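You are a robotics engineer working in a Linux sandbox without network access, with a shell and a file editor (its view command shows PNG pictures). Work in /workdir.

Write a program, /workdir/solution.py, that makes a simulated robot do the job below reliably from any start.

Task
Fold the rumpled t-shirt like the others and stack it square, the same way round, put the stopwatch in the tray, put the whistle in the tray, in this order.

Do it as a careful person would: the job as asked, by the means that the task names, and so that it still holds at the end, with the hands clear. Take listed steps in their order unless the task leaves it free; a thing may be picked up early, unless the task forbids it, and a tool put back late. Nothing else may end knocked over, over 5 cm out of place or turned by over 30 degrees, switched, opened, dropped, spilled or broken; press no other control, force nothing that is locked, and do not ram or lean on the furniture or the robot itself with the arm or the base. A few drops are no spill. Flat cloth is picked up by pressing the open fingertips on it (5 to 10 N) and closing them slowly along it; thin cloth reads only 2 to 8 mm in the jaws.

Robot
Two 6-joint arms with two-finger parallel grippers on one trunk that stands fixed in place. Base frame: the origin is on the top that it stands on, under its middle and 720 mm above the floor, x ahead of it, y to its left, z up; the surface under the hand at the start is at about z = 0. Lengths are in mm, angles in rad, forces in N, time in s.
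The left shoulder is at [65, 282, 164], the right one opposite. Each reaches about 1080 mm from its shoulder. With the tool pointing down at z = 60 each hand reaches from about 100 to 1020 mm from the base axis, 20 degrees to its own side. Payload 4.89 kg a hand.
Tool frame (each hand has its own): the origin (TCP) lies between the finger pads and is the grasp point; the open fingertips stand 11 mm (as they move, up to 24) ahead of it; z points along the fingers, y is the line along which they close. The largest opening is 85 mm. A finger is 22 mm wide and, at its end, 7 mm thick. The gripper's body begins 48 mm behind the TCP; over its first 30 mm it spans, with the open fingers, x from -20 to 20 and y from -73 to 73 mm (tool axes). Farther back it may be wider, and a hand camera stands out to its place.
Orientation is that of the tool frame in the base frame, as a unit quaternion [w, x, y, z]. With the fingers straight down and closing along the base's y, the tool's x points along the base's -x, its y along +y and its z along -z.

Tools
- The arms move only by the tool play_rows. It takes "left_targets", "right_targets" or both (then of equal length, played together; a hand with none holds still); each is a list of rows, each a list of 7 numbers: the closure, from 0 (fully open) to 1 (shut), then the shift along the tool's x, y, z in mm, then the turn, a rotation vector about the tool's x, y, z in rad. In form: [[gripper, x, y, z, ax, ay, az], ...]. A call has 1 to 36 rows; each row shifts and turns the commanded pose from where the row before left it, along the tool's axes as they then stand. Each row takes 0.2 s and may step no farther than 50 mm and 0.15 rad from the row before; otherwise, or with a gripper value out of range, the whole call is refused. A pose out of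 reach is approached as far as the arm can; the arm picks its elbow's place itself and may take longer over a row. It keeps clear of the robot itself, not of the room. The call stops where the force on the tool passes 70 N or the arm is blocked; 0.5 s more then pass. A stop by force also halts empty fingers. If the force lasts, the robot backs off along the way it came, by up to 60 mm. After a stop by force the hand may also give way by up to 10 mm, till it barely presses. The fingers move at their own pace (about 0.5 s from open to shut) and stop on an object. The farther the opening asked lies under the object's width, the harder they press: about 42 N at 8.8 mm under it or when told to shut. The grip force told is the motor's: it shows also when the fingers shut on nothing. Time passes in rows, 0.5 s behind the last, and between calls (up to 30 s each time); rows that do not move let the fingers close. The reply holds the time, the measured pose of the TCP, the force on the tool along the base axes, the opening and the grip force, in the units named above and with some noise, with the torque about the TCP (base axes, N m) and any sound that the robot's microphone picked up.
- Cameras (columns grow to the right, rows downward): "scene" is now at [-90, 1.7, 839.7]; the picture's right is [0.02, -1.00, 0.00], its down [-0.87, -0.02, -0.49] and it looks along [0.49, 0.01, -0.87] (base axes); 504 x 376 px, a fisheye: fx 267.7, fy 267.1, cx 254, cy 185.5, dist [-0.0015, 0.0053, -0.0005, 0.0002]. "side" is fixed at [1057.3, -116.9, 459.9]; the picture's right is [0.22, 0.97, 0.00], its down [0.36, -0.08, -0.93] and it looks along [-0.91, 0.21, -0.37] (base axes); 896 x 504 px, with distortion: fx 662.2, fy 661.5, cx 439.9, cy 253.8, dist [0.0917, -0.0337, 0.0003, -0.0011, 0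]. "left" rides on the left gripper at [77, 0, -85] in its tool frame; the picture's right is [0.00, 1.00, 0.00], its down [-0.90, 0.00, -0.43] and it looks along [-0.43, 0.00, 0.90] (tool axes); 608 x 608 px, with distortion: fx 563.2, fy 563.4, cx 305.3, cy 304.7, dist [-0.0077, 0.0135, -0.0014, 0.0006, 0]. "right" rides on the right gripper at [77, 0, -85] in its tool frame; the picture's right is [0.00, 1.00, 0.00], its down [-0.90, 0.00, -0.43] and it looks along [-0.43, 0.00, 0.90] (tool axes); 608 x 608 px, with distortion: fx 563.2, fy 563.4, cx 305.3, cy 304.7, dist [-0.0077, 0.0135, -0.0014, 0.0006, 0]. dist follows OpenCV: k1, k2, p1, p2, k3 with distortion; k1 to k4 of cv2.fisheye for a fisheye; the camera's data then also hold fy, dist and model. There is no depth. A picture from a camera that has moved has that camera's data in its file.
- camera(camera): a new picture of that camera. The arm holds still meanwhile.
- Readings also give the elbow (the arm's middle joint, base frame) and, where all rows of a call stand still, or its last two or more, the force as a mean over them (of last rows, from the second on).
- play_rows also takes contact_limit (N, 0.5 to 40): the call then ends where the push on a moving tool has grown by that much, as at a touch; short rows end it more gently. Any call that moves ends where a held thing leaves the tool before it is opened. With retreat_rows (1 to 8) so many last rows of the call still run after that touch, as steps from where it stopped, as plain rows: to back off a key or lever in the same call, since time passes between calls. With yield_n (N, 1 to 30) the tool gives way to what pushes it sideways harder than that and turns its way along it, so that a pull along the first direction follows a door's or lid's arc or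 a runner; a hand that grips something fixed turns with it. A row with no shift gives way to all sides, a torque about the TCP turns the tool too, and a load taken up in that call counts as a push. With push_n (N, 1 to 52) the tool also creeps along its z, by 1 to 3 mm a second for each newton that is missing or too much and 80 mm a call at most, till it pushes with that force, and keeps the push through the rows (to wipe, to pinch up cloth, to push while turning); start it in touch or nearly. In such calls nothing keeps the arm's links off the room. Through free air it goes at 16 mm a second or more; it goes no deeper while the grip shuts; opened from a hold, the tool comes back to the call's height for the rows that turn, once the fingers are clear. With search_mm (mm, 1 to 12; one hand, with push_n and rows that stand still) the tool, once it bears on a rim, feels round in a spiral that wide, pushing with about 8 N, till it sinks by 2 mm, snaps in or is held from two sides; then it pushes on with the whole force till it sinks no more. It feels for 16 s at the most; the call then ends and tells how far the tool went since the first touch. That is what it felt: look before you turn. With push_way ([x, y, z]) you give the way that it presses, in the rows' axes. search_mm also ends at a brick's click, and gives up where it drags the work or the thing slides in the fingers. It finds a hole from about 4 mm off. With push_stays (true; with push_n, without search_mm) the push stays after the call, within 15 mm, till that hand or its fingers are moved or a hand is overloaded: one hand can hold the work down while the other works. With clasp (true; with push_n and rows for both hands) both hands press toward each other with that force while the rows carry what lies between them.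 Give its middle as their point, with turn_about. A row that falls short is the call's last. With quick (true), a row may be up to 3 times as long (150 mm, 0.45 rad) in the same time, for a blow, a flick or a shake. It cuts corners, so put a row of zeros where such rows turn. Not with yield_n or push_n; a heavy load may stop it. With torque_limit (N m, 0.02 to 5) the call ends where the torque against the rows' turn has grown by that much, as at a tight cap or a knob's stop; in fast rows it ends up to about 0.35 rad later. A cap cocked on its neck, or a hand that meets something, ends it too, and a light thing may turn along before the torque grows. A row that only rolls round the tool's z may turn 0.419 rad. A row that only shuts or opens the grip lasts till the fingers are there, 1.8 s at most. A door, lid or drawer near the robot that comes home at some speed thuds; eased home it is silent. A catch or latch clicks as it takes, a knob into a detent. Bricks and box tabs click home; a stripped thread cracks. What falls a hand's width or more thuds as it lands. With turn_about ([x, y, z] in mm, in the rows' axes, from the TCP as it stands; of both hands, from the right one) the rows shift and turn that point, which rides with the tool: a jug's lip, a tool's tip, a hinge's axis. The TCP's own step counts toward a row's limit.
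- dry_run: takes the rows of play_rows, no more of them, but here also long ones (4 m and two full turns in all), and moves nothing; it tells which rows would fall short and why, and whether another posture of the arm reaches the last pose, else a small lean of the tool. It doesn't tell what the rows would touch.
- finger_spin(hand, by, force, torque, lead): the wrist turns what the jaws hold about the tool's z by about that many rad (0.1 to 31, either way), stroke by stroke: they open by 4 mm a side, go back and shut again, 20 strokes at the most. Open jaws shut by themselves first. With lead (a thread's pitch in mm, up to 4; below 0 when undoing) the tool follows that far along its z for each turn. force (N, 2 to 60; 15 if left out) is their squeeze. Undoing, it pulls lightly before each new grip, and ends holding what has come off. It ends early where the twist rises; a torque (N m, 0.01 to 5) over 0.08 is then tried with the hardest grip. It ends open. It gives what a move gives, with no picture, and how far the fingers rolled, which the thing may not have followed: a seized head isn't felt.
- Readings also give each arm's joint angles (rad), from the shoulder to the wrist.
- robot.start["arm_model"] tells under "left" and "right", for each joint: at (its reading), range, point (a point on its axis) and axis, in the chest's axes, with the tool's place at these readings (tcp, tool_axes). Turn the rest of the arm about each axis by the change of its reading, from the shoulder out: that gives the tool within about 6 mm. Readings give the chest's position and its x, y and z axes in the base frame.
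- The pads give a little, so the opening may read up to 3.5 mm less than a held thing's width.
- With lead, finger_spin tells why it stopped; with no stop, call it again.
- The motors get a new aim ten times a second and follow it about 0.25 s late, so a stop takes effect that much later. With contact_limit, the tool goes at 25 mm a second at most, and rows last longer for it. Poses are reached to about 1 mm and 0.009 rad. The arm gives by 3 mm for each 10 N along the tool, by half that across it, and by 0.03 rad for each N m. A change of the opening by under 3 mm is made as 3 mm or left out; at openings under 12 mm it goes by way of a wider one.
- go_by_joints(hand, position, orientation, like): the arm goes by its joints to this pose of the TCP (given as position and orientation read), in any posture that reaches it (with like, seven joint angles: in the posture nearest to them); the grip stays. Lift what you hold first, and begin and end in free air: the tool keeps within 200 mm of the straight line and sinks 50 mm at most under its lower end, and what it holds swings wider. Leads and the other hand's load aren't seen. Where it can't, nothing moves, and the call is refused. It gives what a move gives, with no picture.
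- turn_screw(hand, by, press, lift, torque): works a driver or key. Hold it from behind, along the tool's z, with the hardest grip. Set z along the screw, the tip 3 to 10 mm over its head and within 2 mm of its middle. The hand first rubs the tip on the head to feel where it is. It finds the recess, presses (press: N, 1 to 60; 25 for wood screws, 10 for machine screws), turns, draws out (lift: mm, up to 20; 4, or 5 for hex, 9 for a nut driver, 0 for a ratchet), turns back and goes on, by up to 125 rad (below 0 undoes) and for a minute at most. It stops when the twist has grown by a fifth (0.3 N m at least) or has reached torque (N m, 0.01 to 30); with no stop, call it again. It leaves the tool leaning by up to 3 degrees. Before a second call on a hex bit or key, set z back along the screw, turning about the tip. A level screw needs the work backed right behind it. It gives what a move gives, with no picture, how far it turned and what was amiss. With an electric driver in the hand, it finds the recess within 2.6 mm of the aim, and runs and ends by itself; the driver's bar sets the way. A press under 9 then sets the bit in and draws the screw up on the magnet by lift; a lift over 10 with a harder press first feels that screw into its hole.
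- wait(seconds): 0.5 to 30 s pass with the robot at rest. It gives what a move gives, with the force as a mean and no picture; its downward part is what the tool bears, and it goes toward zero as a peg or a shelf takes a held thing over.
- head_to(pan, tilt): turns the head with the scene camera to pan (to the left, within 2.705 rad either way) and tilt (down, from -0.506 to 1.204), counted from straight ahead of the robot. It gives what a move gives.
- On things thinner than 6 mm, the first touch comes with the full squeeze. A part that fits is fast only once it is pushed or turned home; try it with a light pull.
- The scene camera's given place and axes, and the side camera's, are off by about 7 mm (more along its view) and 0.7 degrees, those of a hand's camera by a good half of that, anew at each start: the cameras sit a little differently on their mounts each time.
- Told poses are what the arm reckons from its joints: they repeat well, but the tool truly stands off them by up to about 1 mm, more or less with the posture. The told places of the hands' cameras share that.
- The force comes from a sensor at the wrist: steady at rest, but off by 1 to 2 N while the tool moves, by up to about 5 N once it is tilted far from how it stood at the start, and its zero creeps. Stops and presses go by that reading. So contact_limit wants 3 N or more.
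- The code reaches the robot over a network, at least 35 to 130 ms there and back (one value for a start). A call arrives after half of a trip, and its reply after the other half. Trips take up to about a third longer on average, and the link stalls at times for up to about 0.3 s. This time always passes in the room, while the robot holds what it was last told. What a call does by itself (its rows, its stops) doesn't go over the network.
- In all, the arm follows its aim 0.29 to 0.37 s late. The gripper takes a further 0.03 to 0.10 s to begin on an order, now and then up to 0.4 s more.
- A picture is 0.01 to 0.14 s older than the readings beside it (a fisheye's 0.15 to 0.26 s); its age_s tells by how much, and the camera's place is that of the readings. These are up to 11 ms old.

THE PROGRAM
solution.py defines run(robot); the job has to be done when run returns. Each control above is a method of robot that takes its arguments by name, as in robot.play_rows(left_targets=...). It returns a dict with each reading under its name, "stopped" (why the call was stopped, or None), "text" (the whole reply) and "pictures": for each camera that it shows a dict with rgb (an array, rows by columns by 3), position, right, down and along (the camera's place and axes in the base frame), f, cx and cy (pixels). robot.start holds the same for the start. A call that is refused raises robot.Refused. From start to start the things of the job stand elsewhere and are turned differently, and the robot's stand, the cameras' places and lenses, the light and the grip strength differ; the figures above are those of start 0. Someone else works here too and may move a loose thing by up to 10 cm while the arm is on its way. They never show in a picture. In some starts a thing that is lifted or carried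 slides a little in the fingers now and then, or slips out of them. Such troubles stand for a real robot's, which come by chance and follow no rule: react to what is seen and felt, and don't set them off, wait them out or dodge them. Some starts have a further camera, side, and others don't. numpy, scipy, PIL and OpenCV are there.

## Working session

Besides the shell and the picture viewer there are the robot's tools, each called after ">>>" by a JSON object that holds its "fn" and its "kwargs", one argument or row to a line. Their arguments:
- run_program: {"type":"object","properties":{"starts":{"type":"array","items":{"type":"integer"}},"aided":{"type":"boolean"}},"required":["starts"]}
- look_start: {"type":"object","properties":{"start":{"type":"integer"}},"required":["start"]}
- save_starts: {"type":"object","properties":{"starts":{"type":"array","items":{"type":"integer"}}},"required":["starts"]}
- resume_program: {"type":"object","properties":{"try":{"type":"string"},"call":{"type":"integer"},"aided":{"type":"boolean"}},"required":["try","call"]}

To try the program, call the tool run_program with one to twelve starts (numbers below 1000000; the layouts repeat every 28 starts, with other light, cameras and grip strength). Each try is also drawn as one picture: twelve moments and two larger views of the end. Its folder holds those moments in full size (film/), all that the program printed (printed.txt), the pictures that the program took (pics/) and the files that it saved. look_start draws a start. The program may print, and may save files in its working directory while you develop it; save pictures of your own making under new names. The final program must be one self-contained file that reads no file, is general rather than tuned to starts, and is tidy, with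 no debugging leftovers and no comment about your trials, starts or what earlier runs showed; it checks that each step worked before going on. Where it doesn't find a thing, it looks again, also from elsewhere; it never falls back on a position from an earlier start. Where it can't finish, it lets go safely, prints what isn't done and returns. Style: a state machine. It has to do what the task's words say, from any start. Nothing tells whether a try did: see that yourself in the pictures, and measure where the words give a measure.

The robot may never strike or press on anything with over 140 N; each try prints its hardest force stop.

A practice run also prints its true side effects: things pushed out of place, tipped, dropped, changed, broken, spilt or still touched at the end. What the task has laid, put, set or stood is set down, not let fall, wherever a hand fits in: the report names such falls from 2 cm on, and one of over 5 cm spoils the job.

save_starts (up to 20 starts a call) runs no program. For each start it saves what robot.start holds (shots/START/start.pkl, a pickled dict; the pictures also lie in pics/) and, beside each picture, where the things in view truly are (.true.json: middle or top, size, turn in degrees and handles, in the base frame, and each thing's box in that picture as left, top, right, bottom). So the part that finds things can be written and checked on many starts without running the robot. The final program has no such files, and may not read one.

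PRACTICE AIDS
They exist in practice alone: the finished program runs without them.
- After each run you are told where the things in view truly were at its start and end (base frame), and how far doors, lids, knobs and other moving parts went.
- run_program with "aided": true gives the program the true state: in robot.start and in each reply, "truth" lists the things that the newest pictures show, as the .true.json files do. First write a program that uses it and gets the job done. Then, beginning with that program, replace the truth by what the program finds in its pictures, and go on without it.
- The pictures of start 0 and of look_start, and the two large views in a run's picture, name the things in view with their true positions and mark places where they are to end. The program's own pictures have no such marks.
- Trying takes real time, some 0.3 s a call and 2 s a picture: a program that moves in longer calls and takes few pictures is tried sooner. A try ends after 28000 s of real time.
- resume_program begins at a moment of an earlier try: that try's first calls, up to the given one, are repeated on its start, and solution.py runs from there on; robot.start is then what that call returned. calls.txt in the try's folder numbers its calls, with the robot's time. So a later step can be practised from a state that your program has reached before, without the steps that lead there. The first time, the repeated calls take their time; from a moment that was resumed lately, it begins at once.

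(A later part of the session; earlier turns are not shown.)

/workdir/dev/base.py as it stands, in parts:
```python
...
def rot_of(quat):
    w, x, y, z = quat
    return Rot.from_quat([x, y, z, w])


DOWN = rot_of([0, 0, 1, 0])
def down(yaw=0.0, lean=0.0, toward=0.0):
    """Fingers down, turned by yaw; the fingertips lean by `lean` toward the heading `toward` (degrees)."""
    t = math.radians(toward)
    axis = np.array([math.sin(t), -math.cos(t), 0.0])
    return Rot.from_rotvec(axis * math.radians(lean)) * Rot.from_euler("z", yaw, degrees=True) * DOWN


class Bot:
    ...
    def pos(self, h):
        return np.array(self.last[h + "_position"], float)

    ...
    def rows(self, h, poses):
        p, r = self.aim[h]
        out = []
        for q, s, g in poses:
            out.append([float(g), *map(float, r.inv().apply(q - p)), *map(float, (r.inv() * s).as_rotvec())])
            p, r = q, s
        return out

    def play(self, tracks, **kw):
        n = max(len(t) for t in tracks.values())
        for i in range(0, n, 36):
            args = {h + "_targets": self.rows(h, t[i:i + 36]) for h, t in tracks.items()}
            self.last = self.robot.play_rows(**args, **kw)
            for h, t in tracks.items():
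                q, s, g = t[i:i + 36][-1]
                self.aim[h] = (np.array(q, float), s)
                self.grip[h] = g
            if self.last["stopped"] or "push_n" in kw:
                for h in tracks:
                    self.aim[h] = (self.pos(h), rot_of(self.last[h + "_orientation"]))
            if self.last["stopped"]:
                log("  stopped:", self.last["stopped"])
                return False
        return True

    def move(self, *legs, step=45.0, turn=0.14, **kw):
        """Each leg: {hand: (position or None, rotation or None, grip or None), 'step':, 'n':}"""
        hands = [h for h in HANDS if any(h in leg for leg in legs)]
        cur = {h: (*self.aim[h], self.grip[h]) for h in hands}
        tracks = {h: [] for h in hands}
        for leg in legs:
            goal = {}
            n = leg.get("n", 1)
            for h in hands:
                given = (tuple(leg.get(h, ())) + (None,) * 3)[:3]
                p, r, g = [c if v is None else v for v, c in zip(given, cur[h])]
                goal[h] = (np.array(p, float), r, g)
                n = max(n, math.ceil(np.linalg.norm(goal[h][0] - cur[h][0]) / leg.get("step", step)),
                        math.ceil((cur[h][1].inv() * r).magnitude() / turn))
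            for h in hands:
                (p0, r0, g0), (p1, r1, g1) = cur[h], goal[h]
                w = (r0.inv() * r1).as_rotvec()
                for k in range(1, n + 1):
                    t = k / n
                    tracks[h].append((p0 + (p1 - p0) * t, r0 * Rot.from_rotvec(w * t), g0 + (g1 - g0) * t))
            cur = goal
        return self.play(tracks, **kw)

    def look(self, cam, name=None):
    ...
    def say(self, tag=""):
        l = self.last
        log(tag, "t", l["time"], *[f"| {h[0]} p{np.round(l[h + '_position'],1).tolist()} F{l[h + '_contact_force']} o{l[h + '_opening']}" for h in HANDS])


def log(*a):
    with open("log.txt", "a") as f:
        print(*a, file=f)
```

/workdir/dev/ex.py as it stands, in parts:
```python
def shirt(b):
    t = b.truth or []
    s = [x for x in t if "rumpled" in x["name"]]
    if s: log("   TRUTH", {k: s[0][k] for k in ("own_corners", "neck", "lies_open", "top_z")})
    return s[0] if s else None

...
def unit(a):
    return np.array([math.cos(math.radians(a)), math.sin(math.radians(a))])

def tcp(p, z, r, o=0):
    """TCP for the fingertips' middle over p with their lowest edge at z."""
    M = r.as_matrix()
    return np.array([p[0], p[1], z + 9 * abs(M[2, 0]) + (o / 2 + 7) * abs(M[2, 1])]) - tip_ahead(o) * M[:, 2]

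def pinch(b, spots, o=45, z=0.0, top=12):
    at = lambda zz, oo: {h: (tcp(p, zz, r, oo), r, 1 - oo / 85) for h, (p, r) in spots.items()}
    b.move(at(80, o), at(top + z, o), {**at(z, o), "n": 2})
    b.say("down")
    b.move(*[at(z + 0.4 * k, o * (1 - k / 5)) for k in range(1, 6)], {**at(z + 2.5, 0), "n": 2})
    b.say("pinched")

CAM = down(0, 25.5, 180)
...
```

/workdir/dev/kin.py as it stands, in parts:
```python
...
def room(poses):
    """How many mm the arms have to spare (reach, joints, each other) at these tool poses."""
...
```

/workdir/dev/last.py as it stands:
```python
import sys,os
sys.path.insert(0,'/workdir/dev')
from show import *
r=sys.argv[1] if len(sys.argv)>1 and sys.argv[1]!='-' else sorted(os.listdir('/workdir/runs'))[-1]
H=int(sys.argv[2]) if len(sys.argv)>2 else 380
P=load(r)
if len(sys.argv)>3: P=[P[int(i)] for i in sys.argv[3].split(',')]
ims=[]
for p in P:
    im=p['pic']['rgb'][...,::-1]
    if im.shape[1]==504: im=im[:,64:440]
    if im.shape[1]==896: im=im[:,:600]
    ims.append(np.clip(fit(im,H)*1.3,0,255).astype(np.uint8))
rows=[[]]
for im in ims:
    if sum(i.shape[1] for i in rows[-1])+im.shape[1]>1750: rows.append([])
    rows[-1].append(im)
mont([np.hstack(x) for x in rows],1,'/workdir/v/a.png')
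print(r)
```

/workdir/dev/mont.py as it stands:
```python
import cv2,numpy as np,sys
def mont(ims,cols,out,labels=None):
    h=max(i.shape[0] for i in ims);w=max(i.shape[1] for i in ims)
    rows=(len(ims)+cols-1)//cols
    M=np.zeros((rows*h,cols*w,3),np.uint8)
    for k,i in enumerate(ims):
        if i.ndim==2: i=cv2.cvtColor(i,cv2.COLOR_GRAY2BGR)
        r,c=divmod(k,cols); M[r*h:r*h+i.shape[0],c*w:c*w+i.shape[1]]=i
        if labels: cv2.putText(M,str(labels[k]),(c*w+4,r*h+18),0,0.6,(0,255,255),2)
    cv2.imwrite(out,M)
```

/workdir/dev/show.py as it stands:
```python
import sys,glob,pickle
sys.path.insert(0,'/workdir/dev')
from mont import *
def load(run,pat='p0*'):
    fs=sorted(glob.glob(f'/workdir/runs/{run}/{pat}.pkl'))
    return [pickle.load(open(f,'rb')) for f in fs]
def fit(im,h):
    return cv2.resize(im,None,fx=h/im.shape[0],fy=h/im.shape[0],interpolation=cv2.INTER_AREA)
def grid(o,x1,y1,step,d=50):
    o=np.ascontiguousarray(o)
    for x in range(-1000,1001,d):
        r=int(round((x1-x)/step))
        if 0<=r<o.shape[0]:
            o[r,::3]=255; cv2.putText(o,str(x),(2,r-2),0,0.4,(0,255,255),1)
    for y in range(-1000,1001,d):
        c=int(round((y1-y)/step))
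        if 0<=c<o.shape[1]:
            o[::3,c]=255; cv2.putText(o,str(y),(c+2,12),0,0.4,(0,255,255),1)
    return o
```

View /workdir/v/a.png

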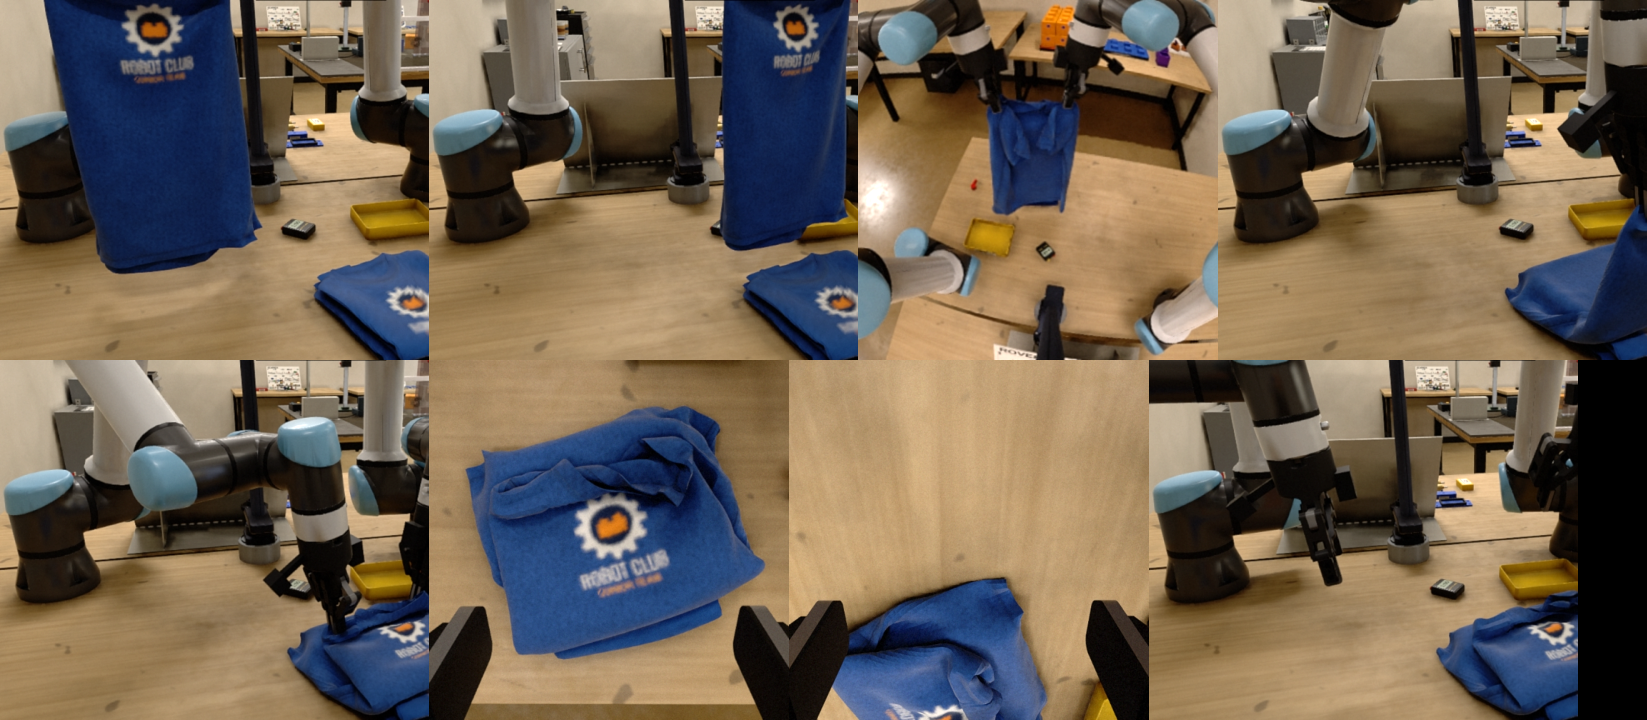

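```bash
cd /workdir; cat > dev/e7.py <<'E'

def P(p, z, r, g=None):
    return (tcp(p, z, r), r, g)

def run(robot):
    b = Bot(robot)
    b.move({"left": ([330, -100, 300], down(0)), "right": ([600, -300, 300], down(0))})
    pinch(b, {"left": ((285, -178), down(0)), "right": ((672, -178), down(0))}, o=36)
    def both(x, z, g=None, lean=30):
        return {"left": P((x, -70), z, down(-90, lean, 180), g), "right": P((x, -457), z, down(-90, lean, 180), g)}
    def turn(c, a, z, lean):
        return {"left": P(np.array(c) - 193.5 * unit(a), z, down(a, lean, a - 90)), "right": P(np.array(c) + 193.5 * unit(a), z, down(a, lean, a - 90))}
    b.move(turn((470, -200), 0, 120, 0), turn((440, -230), -20, 260, 0), turn((400, -250), -45, 380, 5), turn((350, -260), -68, 400, 15), {**both(290, 400, lean=20), "step": 20})
    b.say("hang"); b.look("side"); b.look("scene"); shirt(b)
    b.move({**both(265, 360, lean=25), "step": 20}, {**both(450, 170), "step": 30})
    b.look("side"); shirt(b)
    b.move({**both(625, 22), "step": 30}, both(645, 8))
    b.say("laid")
    b.move({**both(645, 14, 0.7), "n": 2}, both(680, 90), {"left": ([450, 0, 200], down(-90), 0), "right": ([480, -330, 450], down(-90, 25, 90), 0)})
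    b.look("right"); b.look("side"); shirt(b)
    pinch(b, {"left": ((448, -72), down(-90)), "right": ((448, -452), down(-90))}, o=36)
    b.move({**both(470, 80, lean=0), "step": 30}, {**both(530, 160, lean=0), "step": 30}, {**both(610, 175, lean=0), "step": 30})
    b.look("side"); b.look("scene"); shirt(b)
    b.move({**both(600, 150, lean=0), "step": 25}, {**both(470, 20, lean=-10), "step": 25}, both(460, 8, lean=-10))
    b.say("laid")
    b.move({**both(460, 12, 0.7, -10), "n": 2}, both(450, 90, lean=0), {"left": ([450, 0, 200], down(-90), 0), "right": ([530, -320, 450], down(-90, 25, 90), 0)})
    b.look("right"); b.look("side"); shirt(b)
E
cat dev/base.py dev/kin.py dev/ex.py dev/e7.py > solution.py
```

```text
(no output)
```

>>> {"fn": "resume_program", "kwargs": {
  "try": "005_start0",
  "call": 47,
  "aided": true
}}

```text
start 0: the program ran to its end; ended at 136 s after 21 calls; force stops 1, the hardest at 70 N; side effects: none; picture: runs/009_start0/film.png
truly, at the start (base frame, mm): rumpled team t-shirt middle [376.0, -319.0, 26.0], its own corners (two of the hem, then the upper outer ends) [[434.0, -306.0, 6.0], [400.0, -348.0, 2.0], [372.0, -285.0, 1.0], [353.0, -464.0, 7.0]], the middle of its top edge [330.0, -350.0, 2.0], 21% lying open; stopwatch middle [206.0, 53.0, 10.0], turned 140.0 degrees; match tray top [214.0, 258.0, 4.0], turned -89.0 degrees; whistle middle [421.0, 385.0, 9.0], turned -13.0 degrees; folded team t-shirt middle [493.0, 163.0, 31.0], turned 107.0 degrees; folded team t-shirt middle [484.0, 150.0, 10.0], turned 104.0 degrees; tray middle [214.0, 258.0, 15.0], turned -89.0 degrees
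truly, at the end (base frame, mm): rumpled team t-shirt middle [533.0, -235.0, 9.0], its own corners (two of the hem, then the upper outer ends) [[520.0, -29.0, 6.0], [603.0, -60.0, 15.0], [510.0, -356.0, 2.0], [313.0, -208.0, 1.0]], the middle of its top edge [477.0, -416.0, 5.0], 55% lying open; stopwatch middle [206.0, 53.0, 10.0], turned 140.0 degrees; match tray top [214.0, 258.0, 4.0], turned -89.0 degrees; whistle middle [421.0, 385.0, 9.0], turned -13.0 degrees; folded team t-shirt middle [493.0, 163.0, 31.0], turned 107.0 degrees; folded team t-shirt middle [484.0, 150.0, 10.0], turned 104.0 degrees; tray middle [214.0, 258.0, 15.0], turned -89.0 degrees
```

```bash
cd /workdir; python3 dev/last.py - 400 0,2,3,4,6,7,8; cut -c1-220 runs/$(ls runs | tail -1)/log.txt; tail -1 runs/$(ls runs | tail -1)/calls.txt
```

```text
009_start0
down t 85.1 | l p[285.4, -177.7, 26.1] F[-1.8, 1.3, 9.0] o35.8 | r p[671.2, -177.3, 25.4] F[-0.2, -0.6, 6.1] o36.8
pinched t 88.0 | l p[285.7, -177.8, 27.8] F[1.1, -0.2, 5.7] o4.5 | r p[671.7, -176.7, 27.0] F[0.2, -0.5, 3.1] o3.2
hang t 93.2 | l p[298.1, -70.0, 424.9] F[-0.4, -0.6, -0.2] o3.8 | r p[298.0, -456.9, 424.8] F[0.3, 1.1, -0.8] o3.2
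   TRUTH {'own_corners': [[284.0, -53.0, 142.0], [290.0, -67.0, 369.0], [310.0, -391.0, 263.0], [299.0, -423.0, 39.0]], 'neck': [264.0, -473.0, 316.0], 'lies_open': 0.12, 'top_z': 417.0}
   TRUTH {'own_corners': [[365.0, -53.0, 2.0], [446.0, -68.0, 140.0], [463.0, -392.0, 32.0], [277.0, -421.0, 1.0]], 'neck': [424.0, -485.0, 94.0], 'lies_open': 0.39, 'top_z': 186.0}
laid t 99.6 | l p[656.7, -69.9, 32.6] F[-0.5, -0.8, 0.4] o3.8 | r p[656.3, -456.2, 31.3] F[-0.8, 1.5, -0.6] o3.2
   TRUTH {'own_corners': [[390.0, -51.0, 2.0], [623.0, -56.0, 14.0], [515.0, -385.0, 1.0], [284.0, -425.0, 1.0]], 'neck': [555.0, -487.0, 2.0], 'lies_open': 0.73, 'top_z': 27.0}
  stopped: stopped in row 6 (right hand): the force on the tool passed its limit at 70 N (the readings are from after the stop); the commanded pose is now the measured one
down t 103.4 | l p[663.1, -103.9, 65.5] F[-0.3, -1.0, 0.2] o51.8 | r p[621.8, -575.2, 21.9] F[-0.5, 0.5, -1.2] o59.5
pinched t 126.2 | l p[447.4, -71.0, 27.7] F[0.5, -0.5, 2.0] o3.5 | r p[448.2, -451.5, 25.9] F[0.5, -0.6, 0.7] o0.0
   TRUTH {'own_corners': [[617.0, -35.0, 113.0], [609.0, -60.0, 19.0], [510.0, -356.0, 1.0], [313.0, -208.0, 1.0]], 'neck': [477.0, -416.0, 5.0], 'lies_open': 0.5, 'top_z': 187.0}
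laid t 132.2 | l p[456.1, -69.0, 34.0] F[-0.3, 0.1, 1.2] o3.2 | r p[456.9, -456.7, 31.8] F[1.3, -1.2, 0.1] o0.0
   TRUTH {'own_corners': [[520.0, -29.0, 6.0], [603.0, -60.0, 15.0], [510.0, -356.0, 2.0], [313.0, -208.0, 1.0]], 'neck': [477.0, -416.0, 5.0], 'lies_open': 0.55, 'top_z': 42.0}
68 135.9 s camera
```

View /workdir/v/a.png

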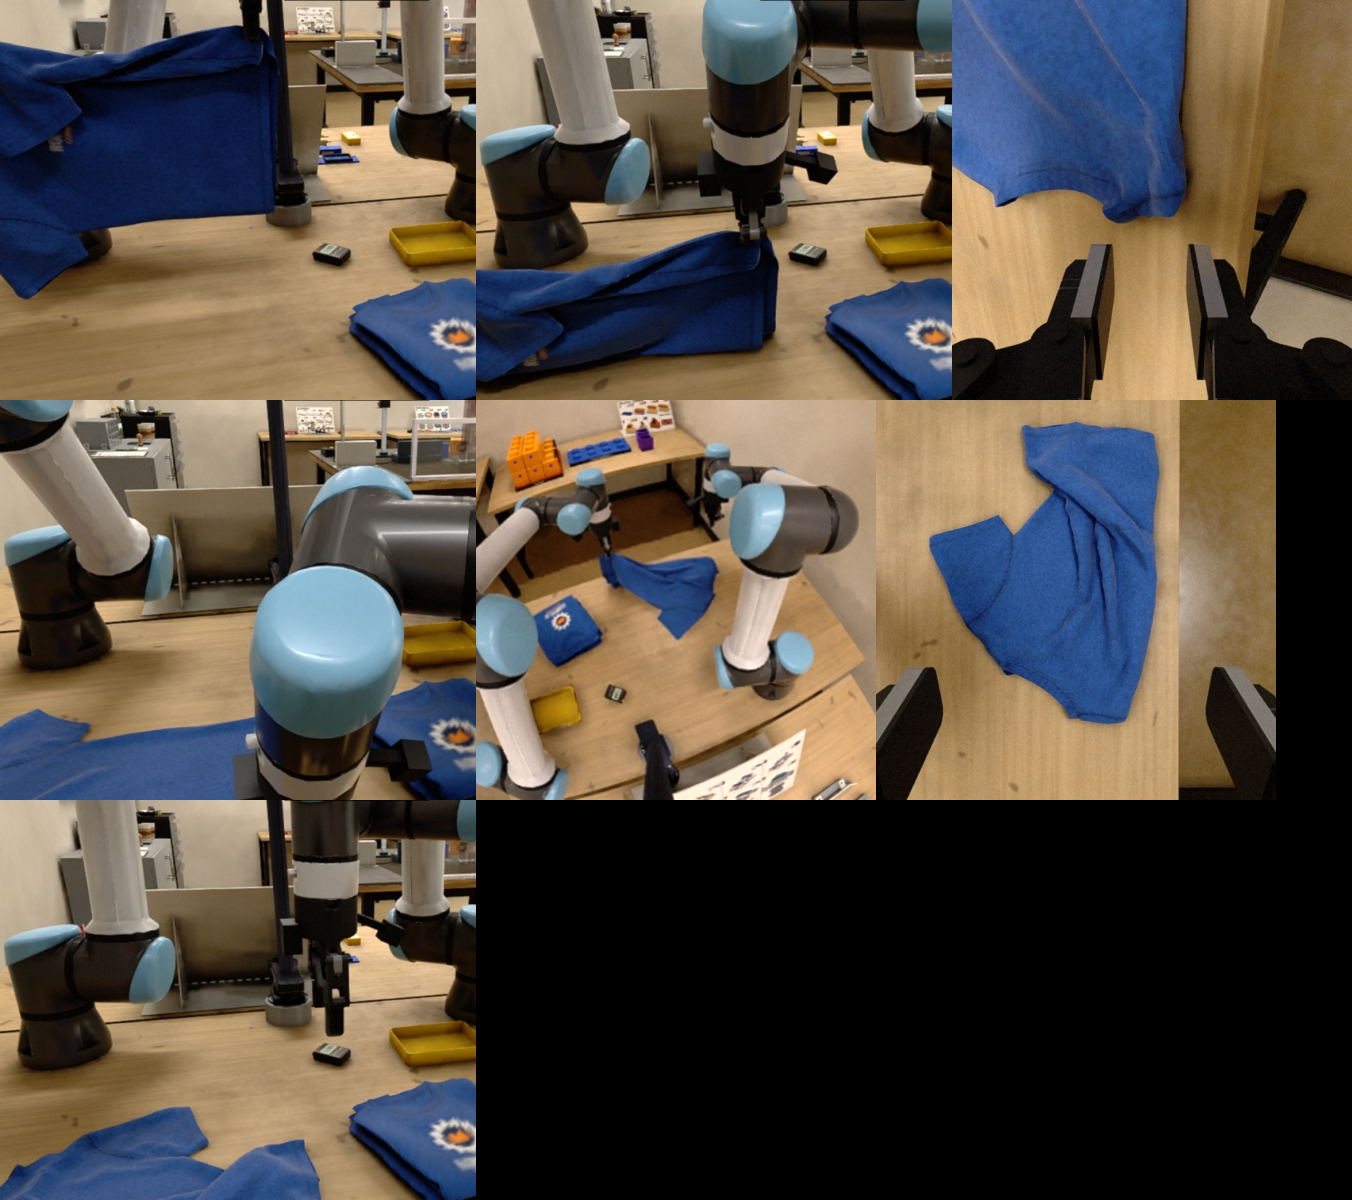

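```bash
cd /workdir; tail -22 runs/009_start0/calls.txt | tr '\n' ';'; python3 -c "
import sys;sys.path.insert(0,'dev')
from show import *
for p in load('009_start0'): print(p['aim'],p['pic']['position'])
"; ls runs/009_start0 runs/009_start0/film | tr '\n' ' '; cat runs/009_start0/printed.txt | head
```

```text
47 79.8 s camera;48 82.3 s play_rows;49 85.1 s play_rows;50 88.0 s play_rows;51 93.2 s play_rows;52 93.4 s camera;53 93.5 s camera;54 96.7 s play_rows;55 96.8 s camera;56 99.6 s play_rows;57 101.3 s play_rows;58 101.5 s camera;59 101.6 s camera;60 103.4 s play_rows;61 126.2 s play_rows;62 128.9 s play_rows;63 129.1 s camera;64 129.2 s camera;65 132.2 s play_rows;66 135.6 s play_rows;67 135.7 s camera;68 135.9 s camera;{'left': array([298.1, -70. , 424.9]), 'right': array([ 298. , -456.9,  424.8])} [1057.3 -116.9  459.9]
{'left': array([298.1, -70. , 424.9]), 'right': array([ 298. , -456.9,  424.8])} [-88.5 -30.1 847.8]
{'left': array([462. , -69.6, 193.7]), 'right': array([ 461.8, -456.8,  193.8])} [1057.3 -116.9  459.9]
{'left': array([686.5, -69.4, 104.2]), 'right': array([ 691.5, -456.3,  113.7])} [ 733.5 -379.7  186.9]
{'left': array([686.5, -69.4, 104.2]), 'right': array([ 691.5, -456.3,  113.7])} [1057.3 -116.9  459.9]
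{'left': array([610.4, -69.4, 198.4]), 'right': array([ 610.8, -455.4,  197.8])} [1057.3 -116.9  459.9]
{'left': array([610.4, -69.4, 198.4]), 'right': array([ 610.8, -455.4,  197.8])} [-88.5 -30.1 847.8]
{'left': array([450.2,   1. , 201. ]), 'right': array([ 530.3, -318.7,  448.4])} [ 529.4 -284.2  557.4]
{'left': array([450.2,   1. , 201. ]), 'right': array([ 530.3, -318.7,  448.4])} [1057.3 -116.9  459.9]
runs/009_start0: calls.txt film film.png log.txt p001_side.pkl p002_scene.pkl p003_side.pkl p004_right.pkl p005_side.pkl p006_side.pkl p007_scene.pkl p008_right.pkl p009_side.pkl pics printed.txt solution.py  runs/009_start0/film: 00_80s.png 01_80s.png 02_80s.png 03_85s.png 04_93s.png 05_94s.png 06_94s.png 07_100s.png 08_126s.png 09_129s.png 10_129s.png 11_136s.png 
```

```bash
cd /workdir; python3 - <<'E'
s=open('dev/base.py').read()
i=s.index('    def play(');j=s.index('    def move(')
s=s[:i]+'''    def play(self, tracks, **kw):
        n = max(len(t) for t in tracks.values())
        for i in range(0, n, 36):
            args = {h + "_targets": self.rows(h, t[i:i + 36]) for h, t in tracks.items()}
            self.last = self.robot.play_rows(**args, **kw)
            for h, t in tracks.items():
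                q, s, g = t[i:i + 36][-1]
                self.aim[h] = (np.array(q, float), s)
                self.grip[h] = g
            off = max(np.linalg.norm(self.aim[h][0] - self.pos(h)) for h in tracks)
            head = self.last["text"].split("time:")[0].strip()
            if head or off > 10:
                log("  REPLY off", round(off), head, "|", self.last["stopped"], self.last["text"][-300:] if off > 10 else "")
            if self.last["stopped"] or "push_n" in kw or off > 10:
                for h in tracks:
                    self.aim[h] = (self.pos(h), rot_of(self.last[h + "_orientation"]))
            if self.last["stopped"] or off > 10:
                return False
        return True

'''+s[j:]
open('dev/base.py','w').write(s)
s=open('dev/e7.py').read()
i=s.index('    b.move({"left": ([330');j=s.index('    def both');k=s.index('    def turn');l=s.index('    b.move({**both(645, 14')
s=s[:i]+s[j:k]+s[l:]
s=s.replace('''    b.look("right"); b.look("side"); shirt(b)
    pinch''','''    b.move({"left": ([450, 0, 200], down(-90), 0), "right": ([480, -330, 450], down(-90, 25, 90), 0)})
    b.look("right"); b.look("side"); shirt(b)
    pinch''')
open('dev/e8.py','w').write(s)
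E
cat dev/base.py dev/kin.py dev/ex.py dev/e8.py > solution.py
```

```text
(no output)
```

>>> {"fn": "resume_program", "kwargs": {
  "try": "009_start0",
  "call": 56,
  "aided": true
}}

```text
start 0: the program ran to its end; ended at 120 s after 13 calls; force stops 0; side effects: none; picture: runs/010_start0/film.png
truly, at the start (base frame, mm): rumpled team t-shirt middle [376.0, -319.0, 26.0], its own corners (two of the hem, then the upper outer ends) [[434.0, -306.0, 6.0], [400.0, -348.0, 2.0], [372.0, -285.0, 1.0], [353.0, -464.0, 7.0]], the middle of its top edge [330.0, -350.0, 2.0], 21% lying open; stopwatch middle [206.0, 53.0, 10.0], turned 140.0 degrees; match tray top [214.0, 258.0, 4.0], turned -89.0 degrees; whistle middle [421.0, 385.0, 9.0], turned -13.0 degrees; folded team t-shirt middle [493.0, 163.0, 31.0], turned 107.0 degrees; folded team t-shirt middle [484.0, 150.0, 10.0], turned 104.0 degrees; tray middle [214.0, 258.0, 15.0], turned -89.0 degrees
truly, at the end (base frame, mm): rumpled team t-shirt middle [546.0, -290.0, 9.0], its own corners (two of the hem, then the upper outer ends) [[503.0, -47.0, 7.0], [607.0, -58.0, 14.0], [515.0, -383.0, 1.0], [565.0, -434.0, 5.0]], the middle of its top edge [551.0, -495.0, 2.0], 48% lying open; stopwatch middle [206.0, 53.0, 10.0], turned 140.0 degrees; match tray top [214.0, 258.0, 4.0], turned -89.0 degrees; whistle middle [421.0, 385.0, 9.0], turned -13.0 degrees; folded team t-shirt middle [493.0, 163.0, 31.0], turned 107.0 degrees; folded team t-shirt middle [484.0, 150.0, 10.0], turned 104.0 degrees; tray middle [214.0, 258.0, 15.0], turned -89.0 degrees
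```

```bash
cd /workdir; python3 dev/last.py - 560 0,3,4; cut -c1-620 runs/$(ls runs | tail -1)/log.txt; tail -1 runs/$(ls runs | tail -1)/calls.txt
```

```text
010_start0
  REPLY off 417  | None .375]
right_elbow: [334.1, -476.0, 484.0]
left joints allow a turn about the tool's z of: [1.745, -4.189]
right joints allow a turn about the tool's z of: [1.571, -4.363]
chest position: [0.0, 0.1, 164.1]
chest axes: [[1.0, 0.0, 0.0], [0.0, 1.0, 0.0], [0.0, 0.0, 1.0]]
head pan, tilt: [-0.398, 0.949]
   TRUTH {'own_corners': [[390.0, -51.0, 2.0], [623.0, -56.0, 14.0], [515.0, -385.0, 1.0], [284.0, -425.0, 1.0]], 'neck': [555.0, -487.0, 2.0], 'lies_open': 0.73, 'top_z': 27.0}
down t 108.1 | l p[447.9, -71.0, 25.4] F[-1.8, 1.0, 5.5] o36.5 | r p[448.5, -450.9, 25.2] F[-0.3, -0.3, 6.8] o36.5
pinched t 110.7 | l p[447.9, -71.6, 27.4] F[1.0, -0.3, 3.4] o3.2 | r p[448.8, -451.3, 26.8] F[0.8, -0.3, 3.7] o3.2
   TRUTH {'own_corners': [[600.0, -47.0, 133.0], [608.0, -57.0, 15.0], [515.0, -384.0, 1.0], [576.0, -433.0, 22.0]], 'neck': [637.0, -491.0, 88.0], 'lies_open': 0.21, 'top_z': 187.0}
laid t 116.7 | l p[455.9, -69.6, 34.1] F[0.1, -0.4, 1.2] o3.2 | r p[456.2, -456.2, 32.1] F[1.3, -1.8, 1.1] o3.2
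   TRUTH {'own_corners': [[503.0, -47.0, 7.0], [607.0, -58.0, 14.0], [515.0, -383.0, 1.0], [565.0, -434.0, 5.0]], 'neck': [551.0, -495.0, 2.0], 'lies_open': 0.48, 'top_z': 34.0}
69 120.4 s camera
```

View /workdir/v/a.png

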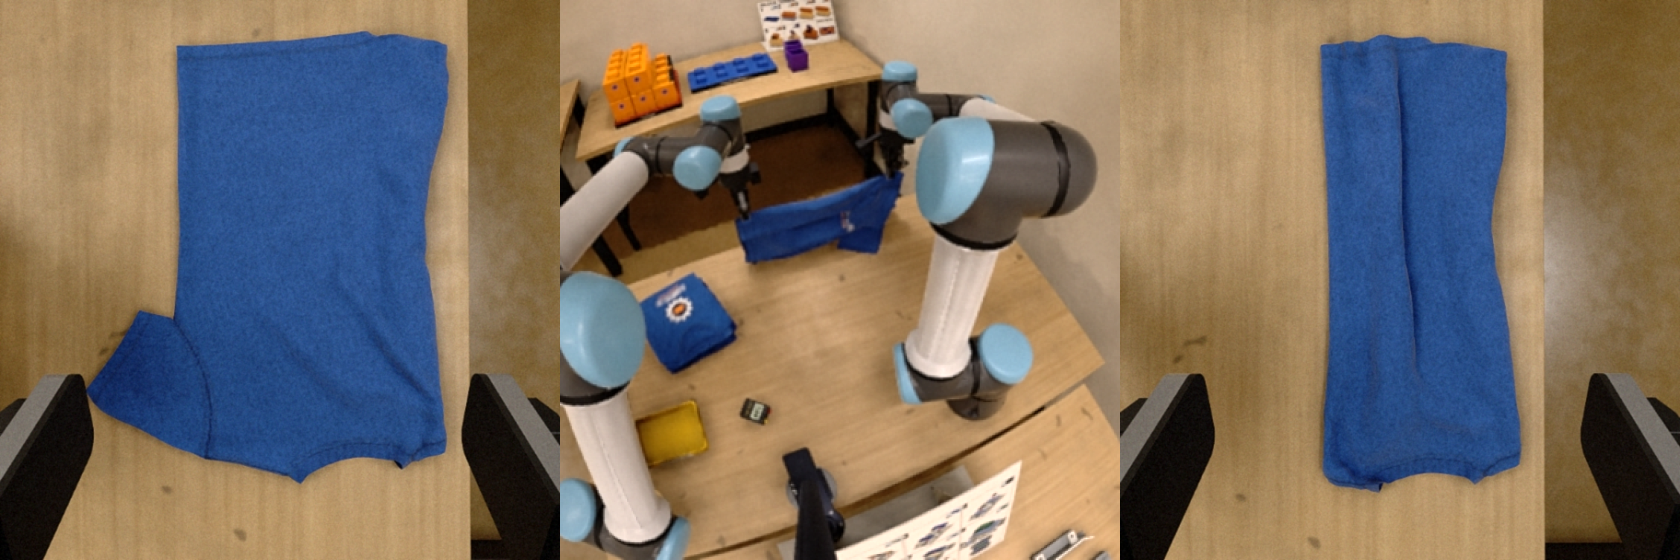

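```bash
cd /workdir; sed -i 's/self.last\["text"\]\[-300:\] if off > 10/self.last["text"].replace("\\n", "; ") if off > 10/' dev/base.py; cat > dev/e9.py <<'E'

def P(p, z, r, g=None):
    return (tcp(p, z, r), r, g)

def both(c, z, a, g=None, half=68, ll=22, lr=30, pitch=0):
    c = np.array(c, float); l = unit(a + 90)
    T = down(0, pitch, a + 180) * DOWN.inv()
    rl, rr = T * down(a - 90, ll, a - 90), T * down(a - 90, lr, a + 90)
    return {"left": P(c + half * l, z, rl, g), "right": P(c - half * l, z, rr, g)}

def run(robot):
    b = Bot(robot)
    s = both((546, -277), 0, 90)
    b.move({"right": ([680, -300, 250], s["right"][1])})
    pinch(b, {"left": ((478, -277), s["left"][1]), "right": ((614, -277), s["right"][1])}, o=50, z=2, top=25)
    b.look("left"); b.look("right")
    b.move({**both((546, -277), 300, 90, half=72), "step": 30})
    b.look("side"); shirt(b)
    C, a = np.array([493., 163]), unit(17)
    at = lambda s, z, g=None, pitch=0: both(C + s * a, 41 + z, 17, g, 72, pitch=pitch)
    b.move({**both((480, -100), 300, 50, half=72), "step": 30}, {**at(-130, 250), "step": 30}, {"left": (), "n": 3})
    b.last = robot.head_to(pan=0.2, tilt=0.95)
    b.look("side"); b.look("scene"); t = shirt(b)
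    b.move({**at(-130, 225), "step": 20}, {**at(-90, 195), "step": 15}, {**at(0, 110, pitch=15), "step": 25})
    b.look("side"); shirt(b)
    b.move({**at(95, 18, pitch=40), "step": 25})
    b.look("side"); shirt(b); b.say("laid")
    b.move({**at(95, 22, 0.65, 40), "n": 2}, at(150, 90, pitch=40))
    b.move({"left": ([526, 163, 290], CAM, 0), "right": ([500, -120, 150], down(-90, 35, 90), 0)})
    b.look("left"); b.look("side"); shirt(b)
    log(b.truth)
E
cat dev/base.py dev/kin.py dev/ex.py dev/e9.py > solution.py; python3 -c "
from solution import *
C, a = np.array([493., 163]), unit(17)
for p in (both((546,-277),0,90),both((546,-277),300,90),both((480,-100),300,50),both(C-130*a,290,17),both(C+95*a,60,17,pitch=40)): print(room(p))
"
```

```text
37.694546759760016
-63.140378010196
57.91403491996891
57.9140349199688
57.74072775364451
```

```bash
cd /workdir; sed -i 's/b.move({\*\*both((546, -277), 300, 90, half=72), "step": 30})/b.move({**both((546, -250), 120, 86, half=72), "step": 30}, {**both((530, -190), 290, 68, half=72), "step": 30})/' dev/e9.py; cat dev/base.py dev/kin.py dev/ex.py dev/e9.py > solution.py; python3 -c "
from solution import *
for p in (both((546,-250),120,86),both((530,-190),290,68)): print(room(p))
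"
```

```text
16.84470899167144
51.25777564594188
```

>>> {"fn": "resume_program", "kwargs": {
  "try": "010_start0",
  "call": 69,
  "aided": true
}}

```text
start 0: the program ran to its end; ended at 152 s after 19 calls; force stops 0; side effects: none; picture: runs/011_start0/film.png
truly, at the start (base frame, mm): rumpled team t-shirt middle [376.0, -319.0, 26.0], its own corners (two of the hem, then the upper outer ends) [[434.0, -306.0, 6.0], [400.0, -348.0, 2.0], [372.0, -285.0, 1.0], [353.0, -464.0, 7.0]], the middle of its top edge [330.0, -350.0, 2.0], 21% lying open; stopwatch middle [206.0, 53.0, 10.0], turned 140.0 degrees; match tray top [214.0, 258.0, 4.0], turned -89.0 degrees; whistle middle [421.0, 385.0, 9.0], turned -13.0 degrees; folded team t-shirt middle [493.0, 163.0, 31.0], turned 107.0 degrees; folded team t-shirt middle [484.0, 150.0, 10.0], turned 104.0 degrees; tray middle [214.0, 258.0, 15.0], turned -89.0 degrees
truly, at the end (base frame, mm): rumpled team t-shirt middle [494.0, 163.0, 58.0], its own corners (two of the hem, then the upper outer ends) [[380.0, 188.0, 44.0], [427.0, 85.0, 55.0], [462.0, 131.0, 61.0], [410.0, 138.0, 54.0]], the middle of its top edge [391.0, 124.0, 51.0], 27% lying open; stopwatch middle [206.0, 53.0, 10.0], turned 140.0 degrees; match tray top [214.0, 258.0, 4.0], turned -89.0 degrees; whistle middle [421.0, 385.0, 9.0], turned -13.0 degrees; folded team t-shirt middle [493.0, 163.0, 31.0], turned 107.0 degrees; folded team t-shirt middle [484.0, 150.0, 10.0], turned 104.0 degrees; tray middle [214.0, 258.0, 15.0], turned -89.0 degrees
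```

```bash
cd /workdir; python3 dev/last.py - 340; cut -c1-900 runs/$(ls runs | tail -1)/log.txt | head -12; tail -1 runs/$(ls runs | tail -1)/calls.txt
```

```text
011_start0
down t 127.6 | l p[469.9, -277.5, 26.9] F[-1.1, 0.3, 5.3] o50.9 | r p[623.8, -275.3, 26.9] F[0.4, 1.1, 4.0] o50.6
pinched t 131.2 | l p[468.9, -277.5, 29.9] F[-0.7, 0.6, 2.9] o4.8 | r p[625.3, -275.4, 30.9] F[-0.6, 1.5, -0.6] o4.8
   TRUTH {'own_corners': [[486.0, -154.0, 79.0], [593.0, -187.0, 79.0], [554.0, -211.0, 155.0], [525.0, -204.0, 114.0]], 'neck': [532.0, -231.0, 96.0], 'lies_open': 0.11, 'top_z': 314.0}
   TRUTH {'own_corners': [[373.0, 185.0, 80.0], [409.0, 79.0, 81.0], [366.0, 96.0, 159.0], [358.0, 119.0, 115.0]], 'neck': [343.0, 97.0, 97.0], 'lies_open': 0.11, 'top_z': 317.0}
   TRUTH {'own_corners': [[376.0, 187.0, 43.0], [420.0, 84.0, 43.0], [444.0, 122.0, 63.0], [404.0, 129.0, 47.0]], 'neck': [369.0, 106.0, 16.0], 'lies_open': 0.19, 'top_z': 179.0}
   TRUTH {'own_corners': [[380.0, 188.0, 44.0], [429.0, 85.0, 59.0], [463.0, 131.0, 61.0], [412.0, 138.0, 56.0]], 'neck': [393.0, 124.0, 54.0], 'lies_open': 0.27, 'top_z': 97.0}
laid t 146.2 | l p[575.2, 271.5, 83.1] F[-0.7, -1.3, -0.4] o4.5 | r p[620.1, 116.1, 85.2] F[0.0, 2.5, -1.8] o4.5
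  REPLY off 38  | None time: 148.2; left_position: [627.6, 287.8, 155.6]; left_orientation: [-0.055, 0.5, 0.779, -0.375]; left_contact_force: [-0.8, -0.8, -0.2]; left_torque: [0.04, -0.03, 0.04]; left_opening: 29.4; left_gripper_force: 0.1; left_joint angles: [-0.192, 0.543, 0.0, 1.388, 1.271, 1.126, -1.489]; left_elbow: [277.1, 455.0, 528.0]; right_position: [649.2, 123.6, 127.3]; right_orientation: [-0.394, 0.611, 0.676, -0.119]; right_contact_force: [0.1, 2.7, -1.8]; right_torque: [-0.14, 0.12, 0.28]; right_opening: 30.1; right_gripper_force: 0.0; right_joint angles: [0.401, 1.323, 0.0, 0.044, 0.721, 0.976, 1.665]; right_elbow: [436.2, -252.0, 268.0]; right hand out of reach, approached as far as the arm can: row 4 (row 4: joint 3 at its end (1 is at the shoulder); short by 39.0 mm and 0.0 rad); left joints allow a turn about the tool's z of: [1.571, -4.538]; right joints allow a turn
   TRUTH {'own_corners': [[380.0, 188.0, 44.0], [427.0, 85.0, 55.0], [462.0, 131.0, 61.0], [410.0, 138.0, 54.0]], 'neck': [391.0, 124.0, 51.0], 'lies_open': 0.27, 'top_z': 93.0}
[{'name': 'rumpled team t-shirt', 'centre': [494.0, 163.0, 58.0], 'corners': [[618.0, 111.0, 70.0], [568.0, 285.0, 57.0], [366.0, 246.0, 55.0], [435.0, 27.0, 47.0]], 'top_z': 93.0, 'own_corners': [[380.0, 188.0, 44.0], [427.0, 85.0, 55.0], [462.0, 131.0, 61.0], [410.0, 138.0, 54.0]], 'lies_open': 0.27, 'neck': [391.0, 124.0, 51.0]}, {'name': 'stopwatch', 'centre': [206.0, 53.0, 10.0], 'size': [46.0, 64.0, 20.0], 'yaw': 140.0, 'tilt': 0, 'foot_top_z': [0.0, 20.0]}, {'name': 'match tray', 'top': [214.0, 258.0, 4.0], 'size': [154.0, 109.0], 'yaw': -89.0}, {'name': 'whistle', 'centre': [421.0, 385.0, 9.0], 'size': [45.0, 22.0, 18.0], 'yaw': -13.0, 'tilt': 0, 'foot_top_z': [0.0, 18.0]}, {'name': 'folded team t-shirt',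 'centre': [493.0, 163.0, 31.0], 'size': [215.0, 244.0, 21.0], 'yaw': 107.0, 'tilt': 0, 'foot_top_z': [21.0, 41.0]}, {'name': 'folded team t-shirt', 'centre': [484.0, 150.0, 10.0
88 151.7 s camera
```

View /workdir/v/a.png

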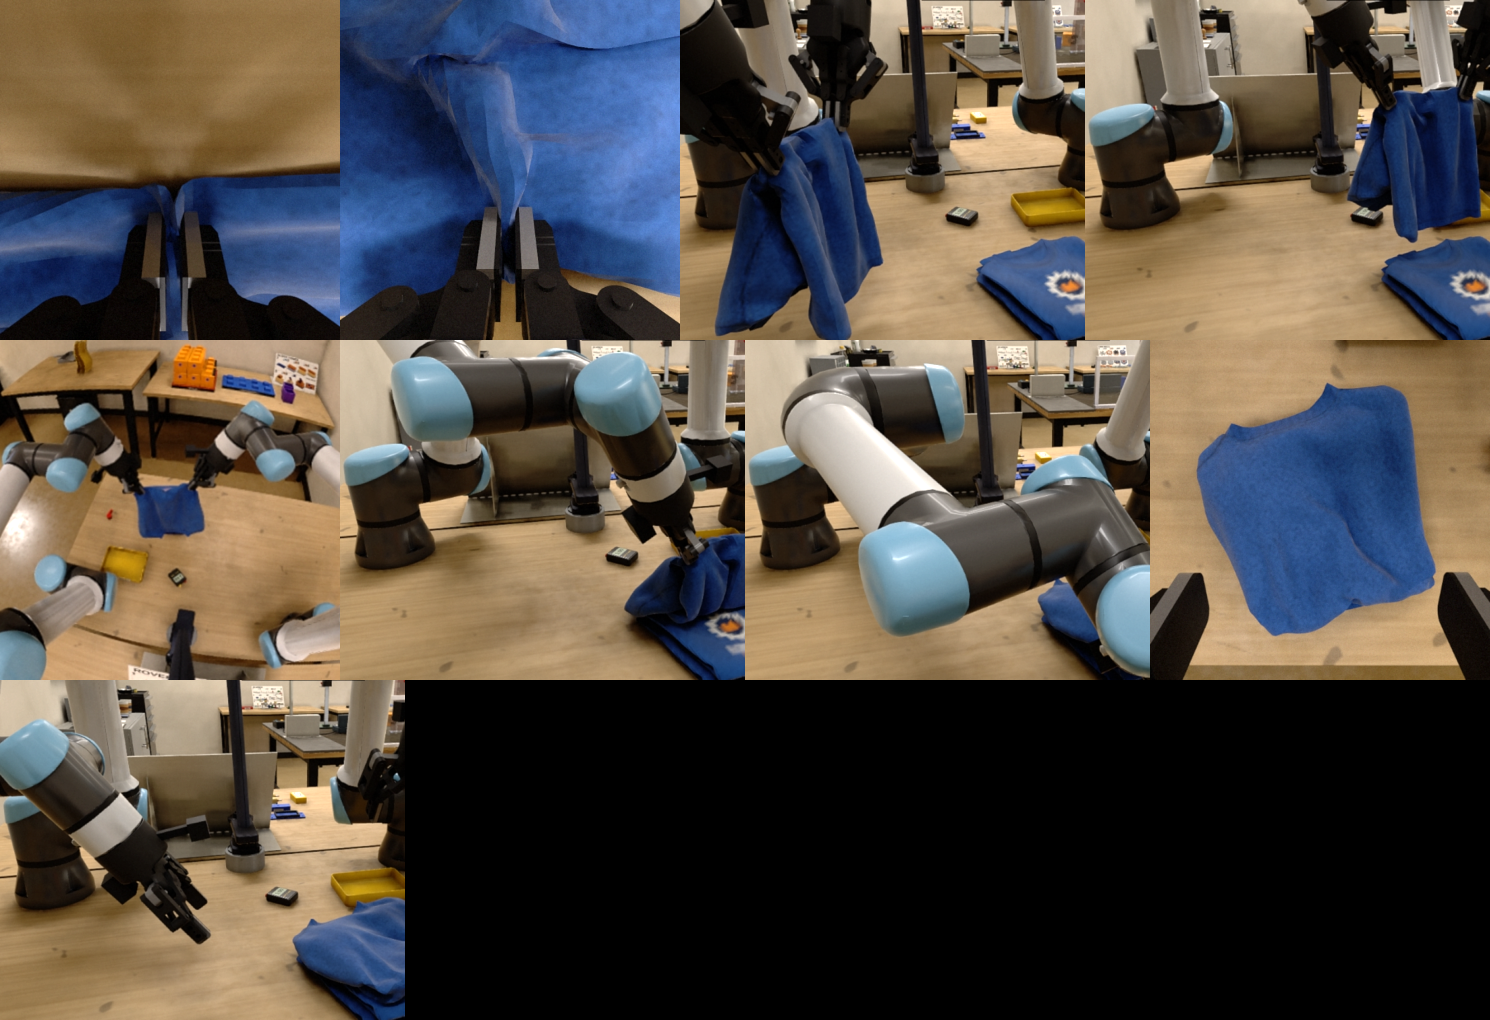

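```bash
cd /workdir
python3 -c "
import sys;sys.path.insert(0,'dev')
from show import *
from base import *
P=load('011_start0')
g=lambda i:np.clip(P[i]['pic']['rgb'][...,::-1]*1.9,0,255).astype(np.uint8)
mont([fit(g(7)[60:560,60:560],520),fit(g(8)[300:504,420:740],520)],2,'v/a.png')
im=cv2.imread('v/a.png'); cv2.imwrite('v/a.png',np.hstack([im[:,:520],im[:,816:]]))
"
```

```text
(no output)
```

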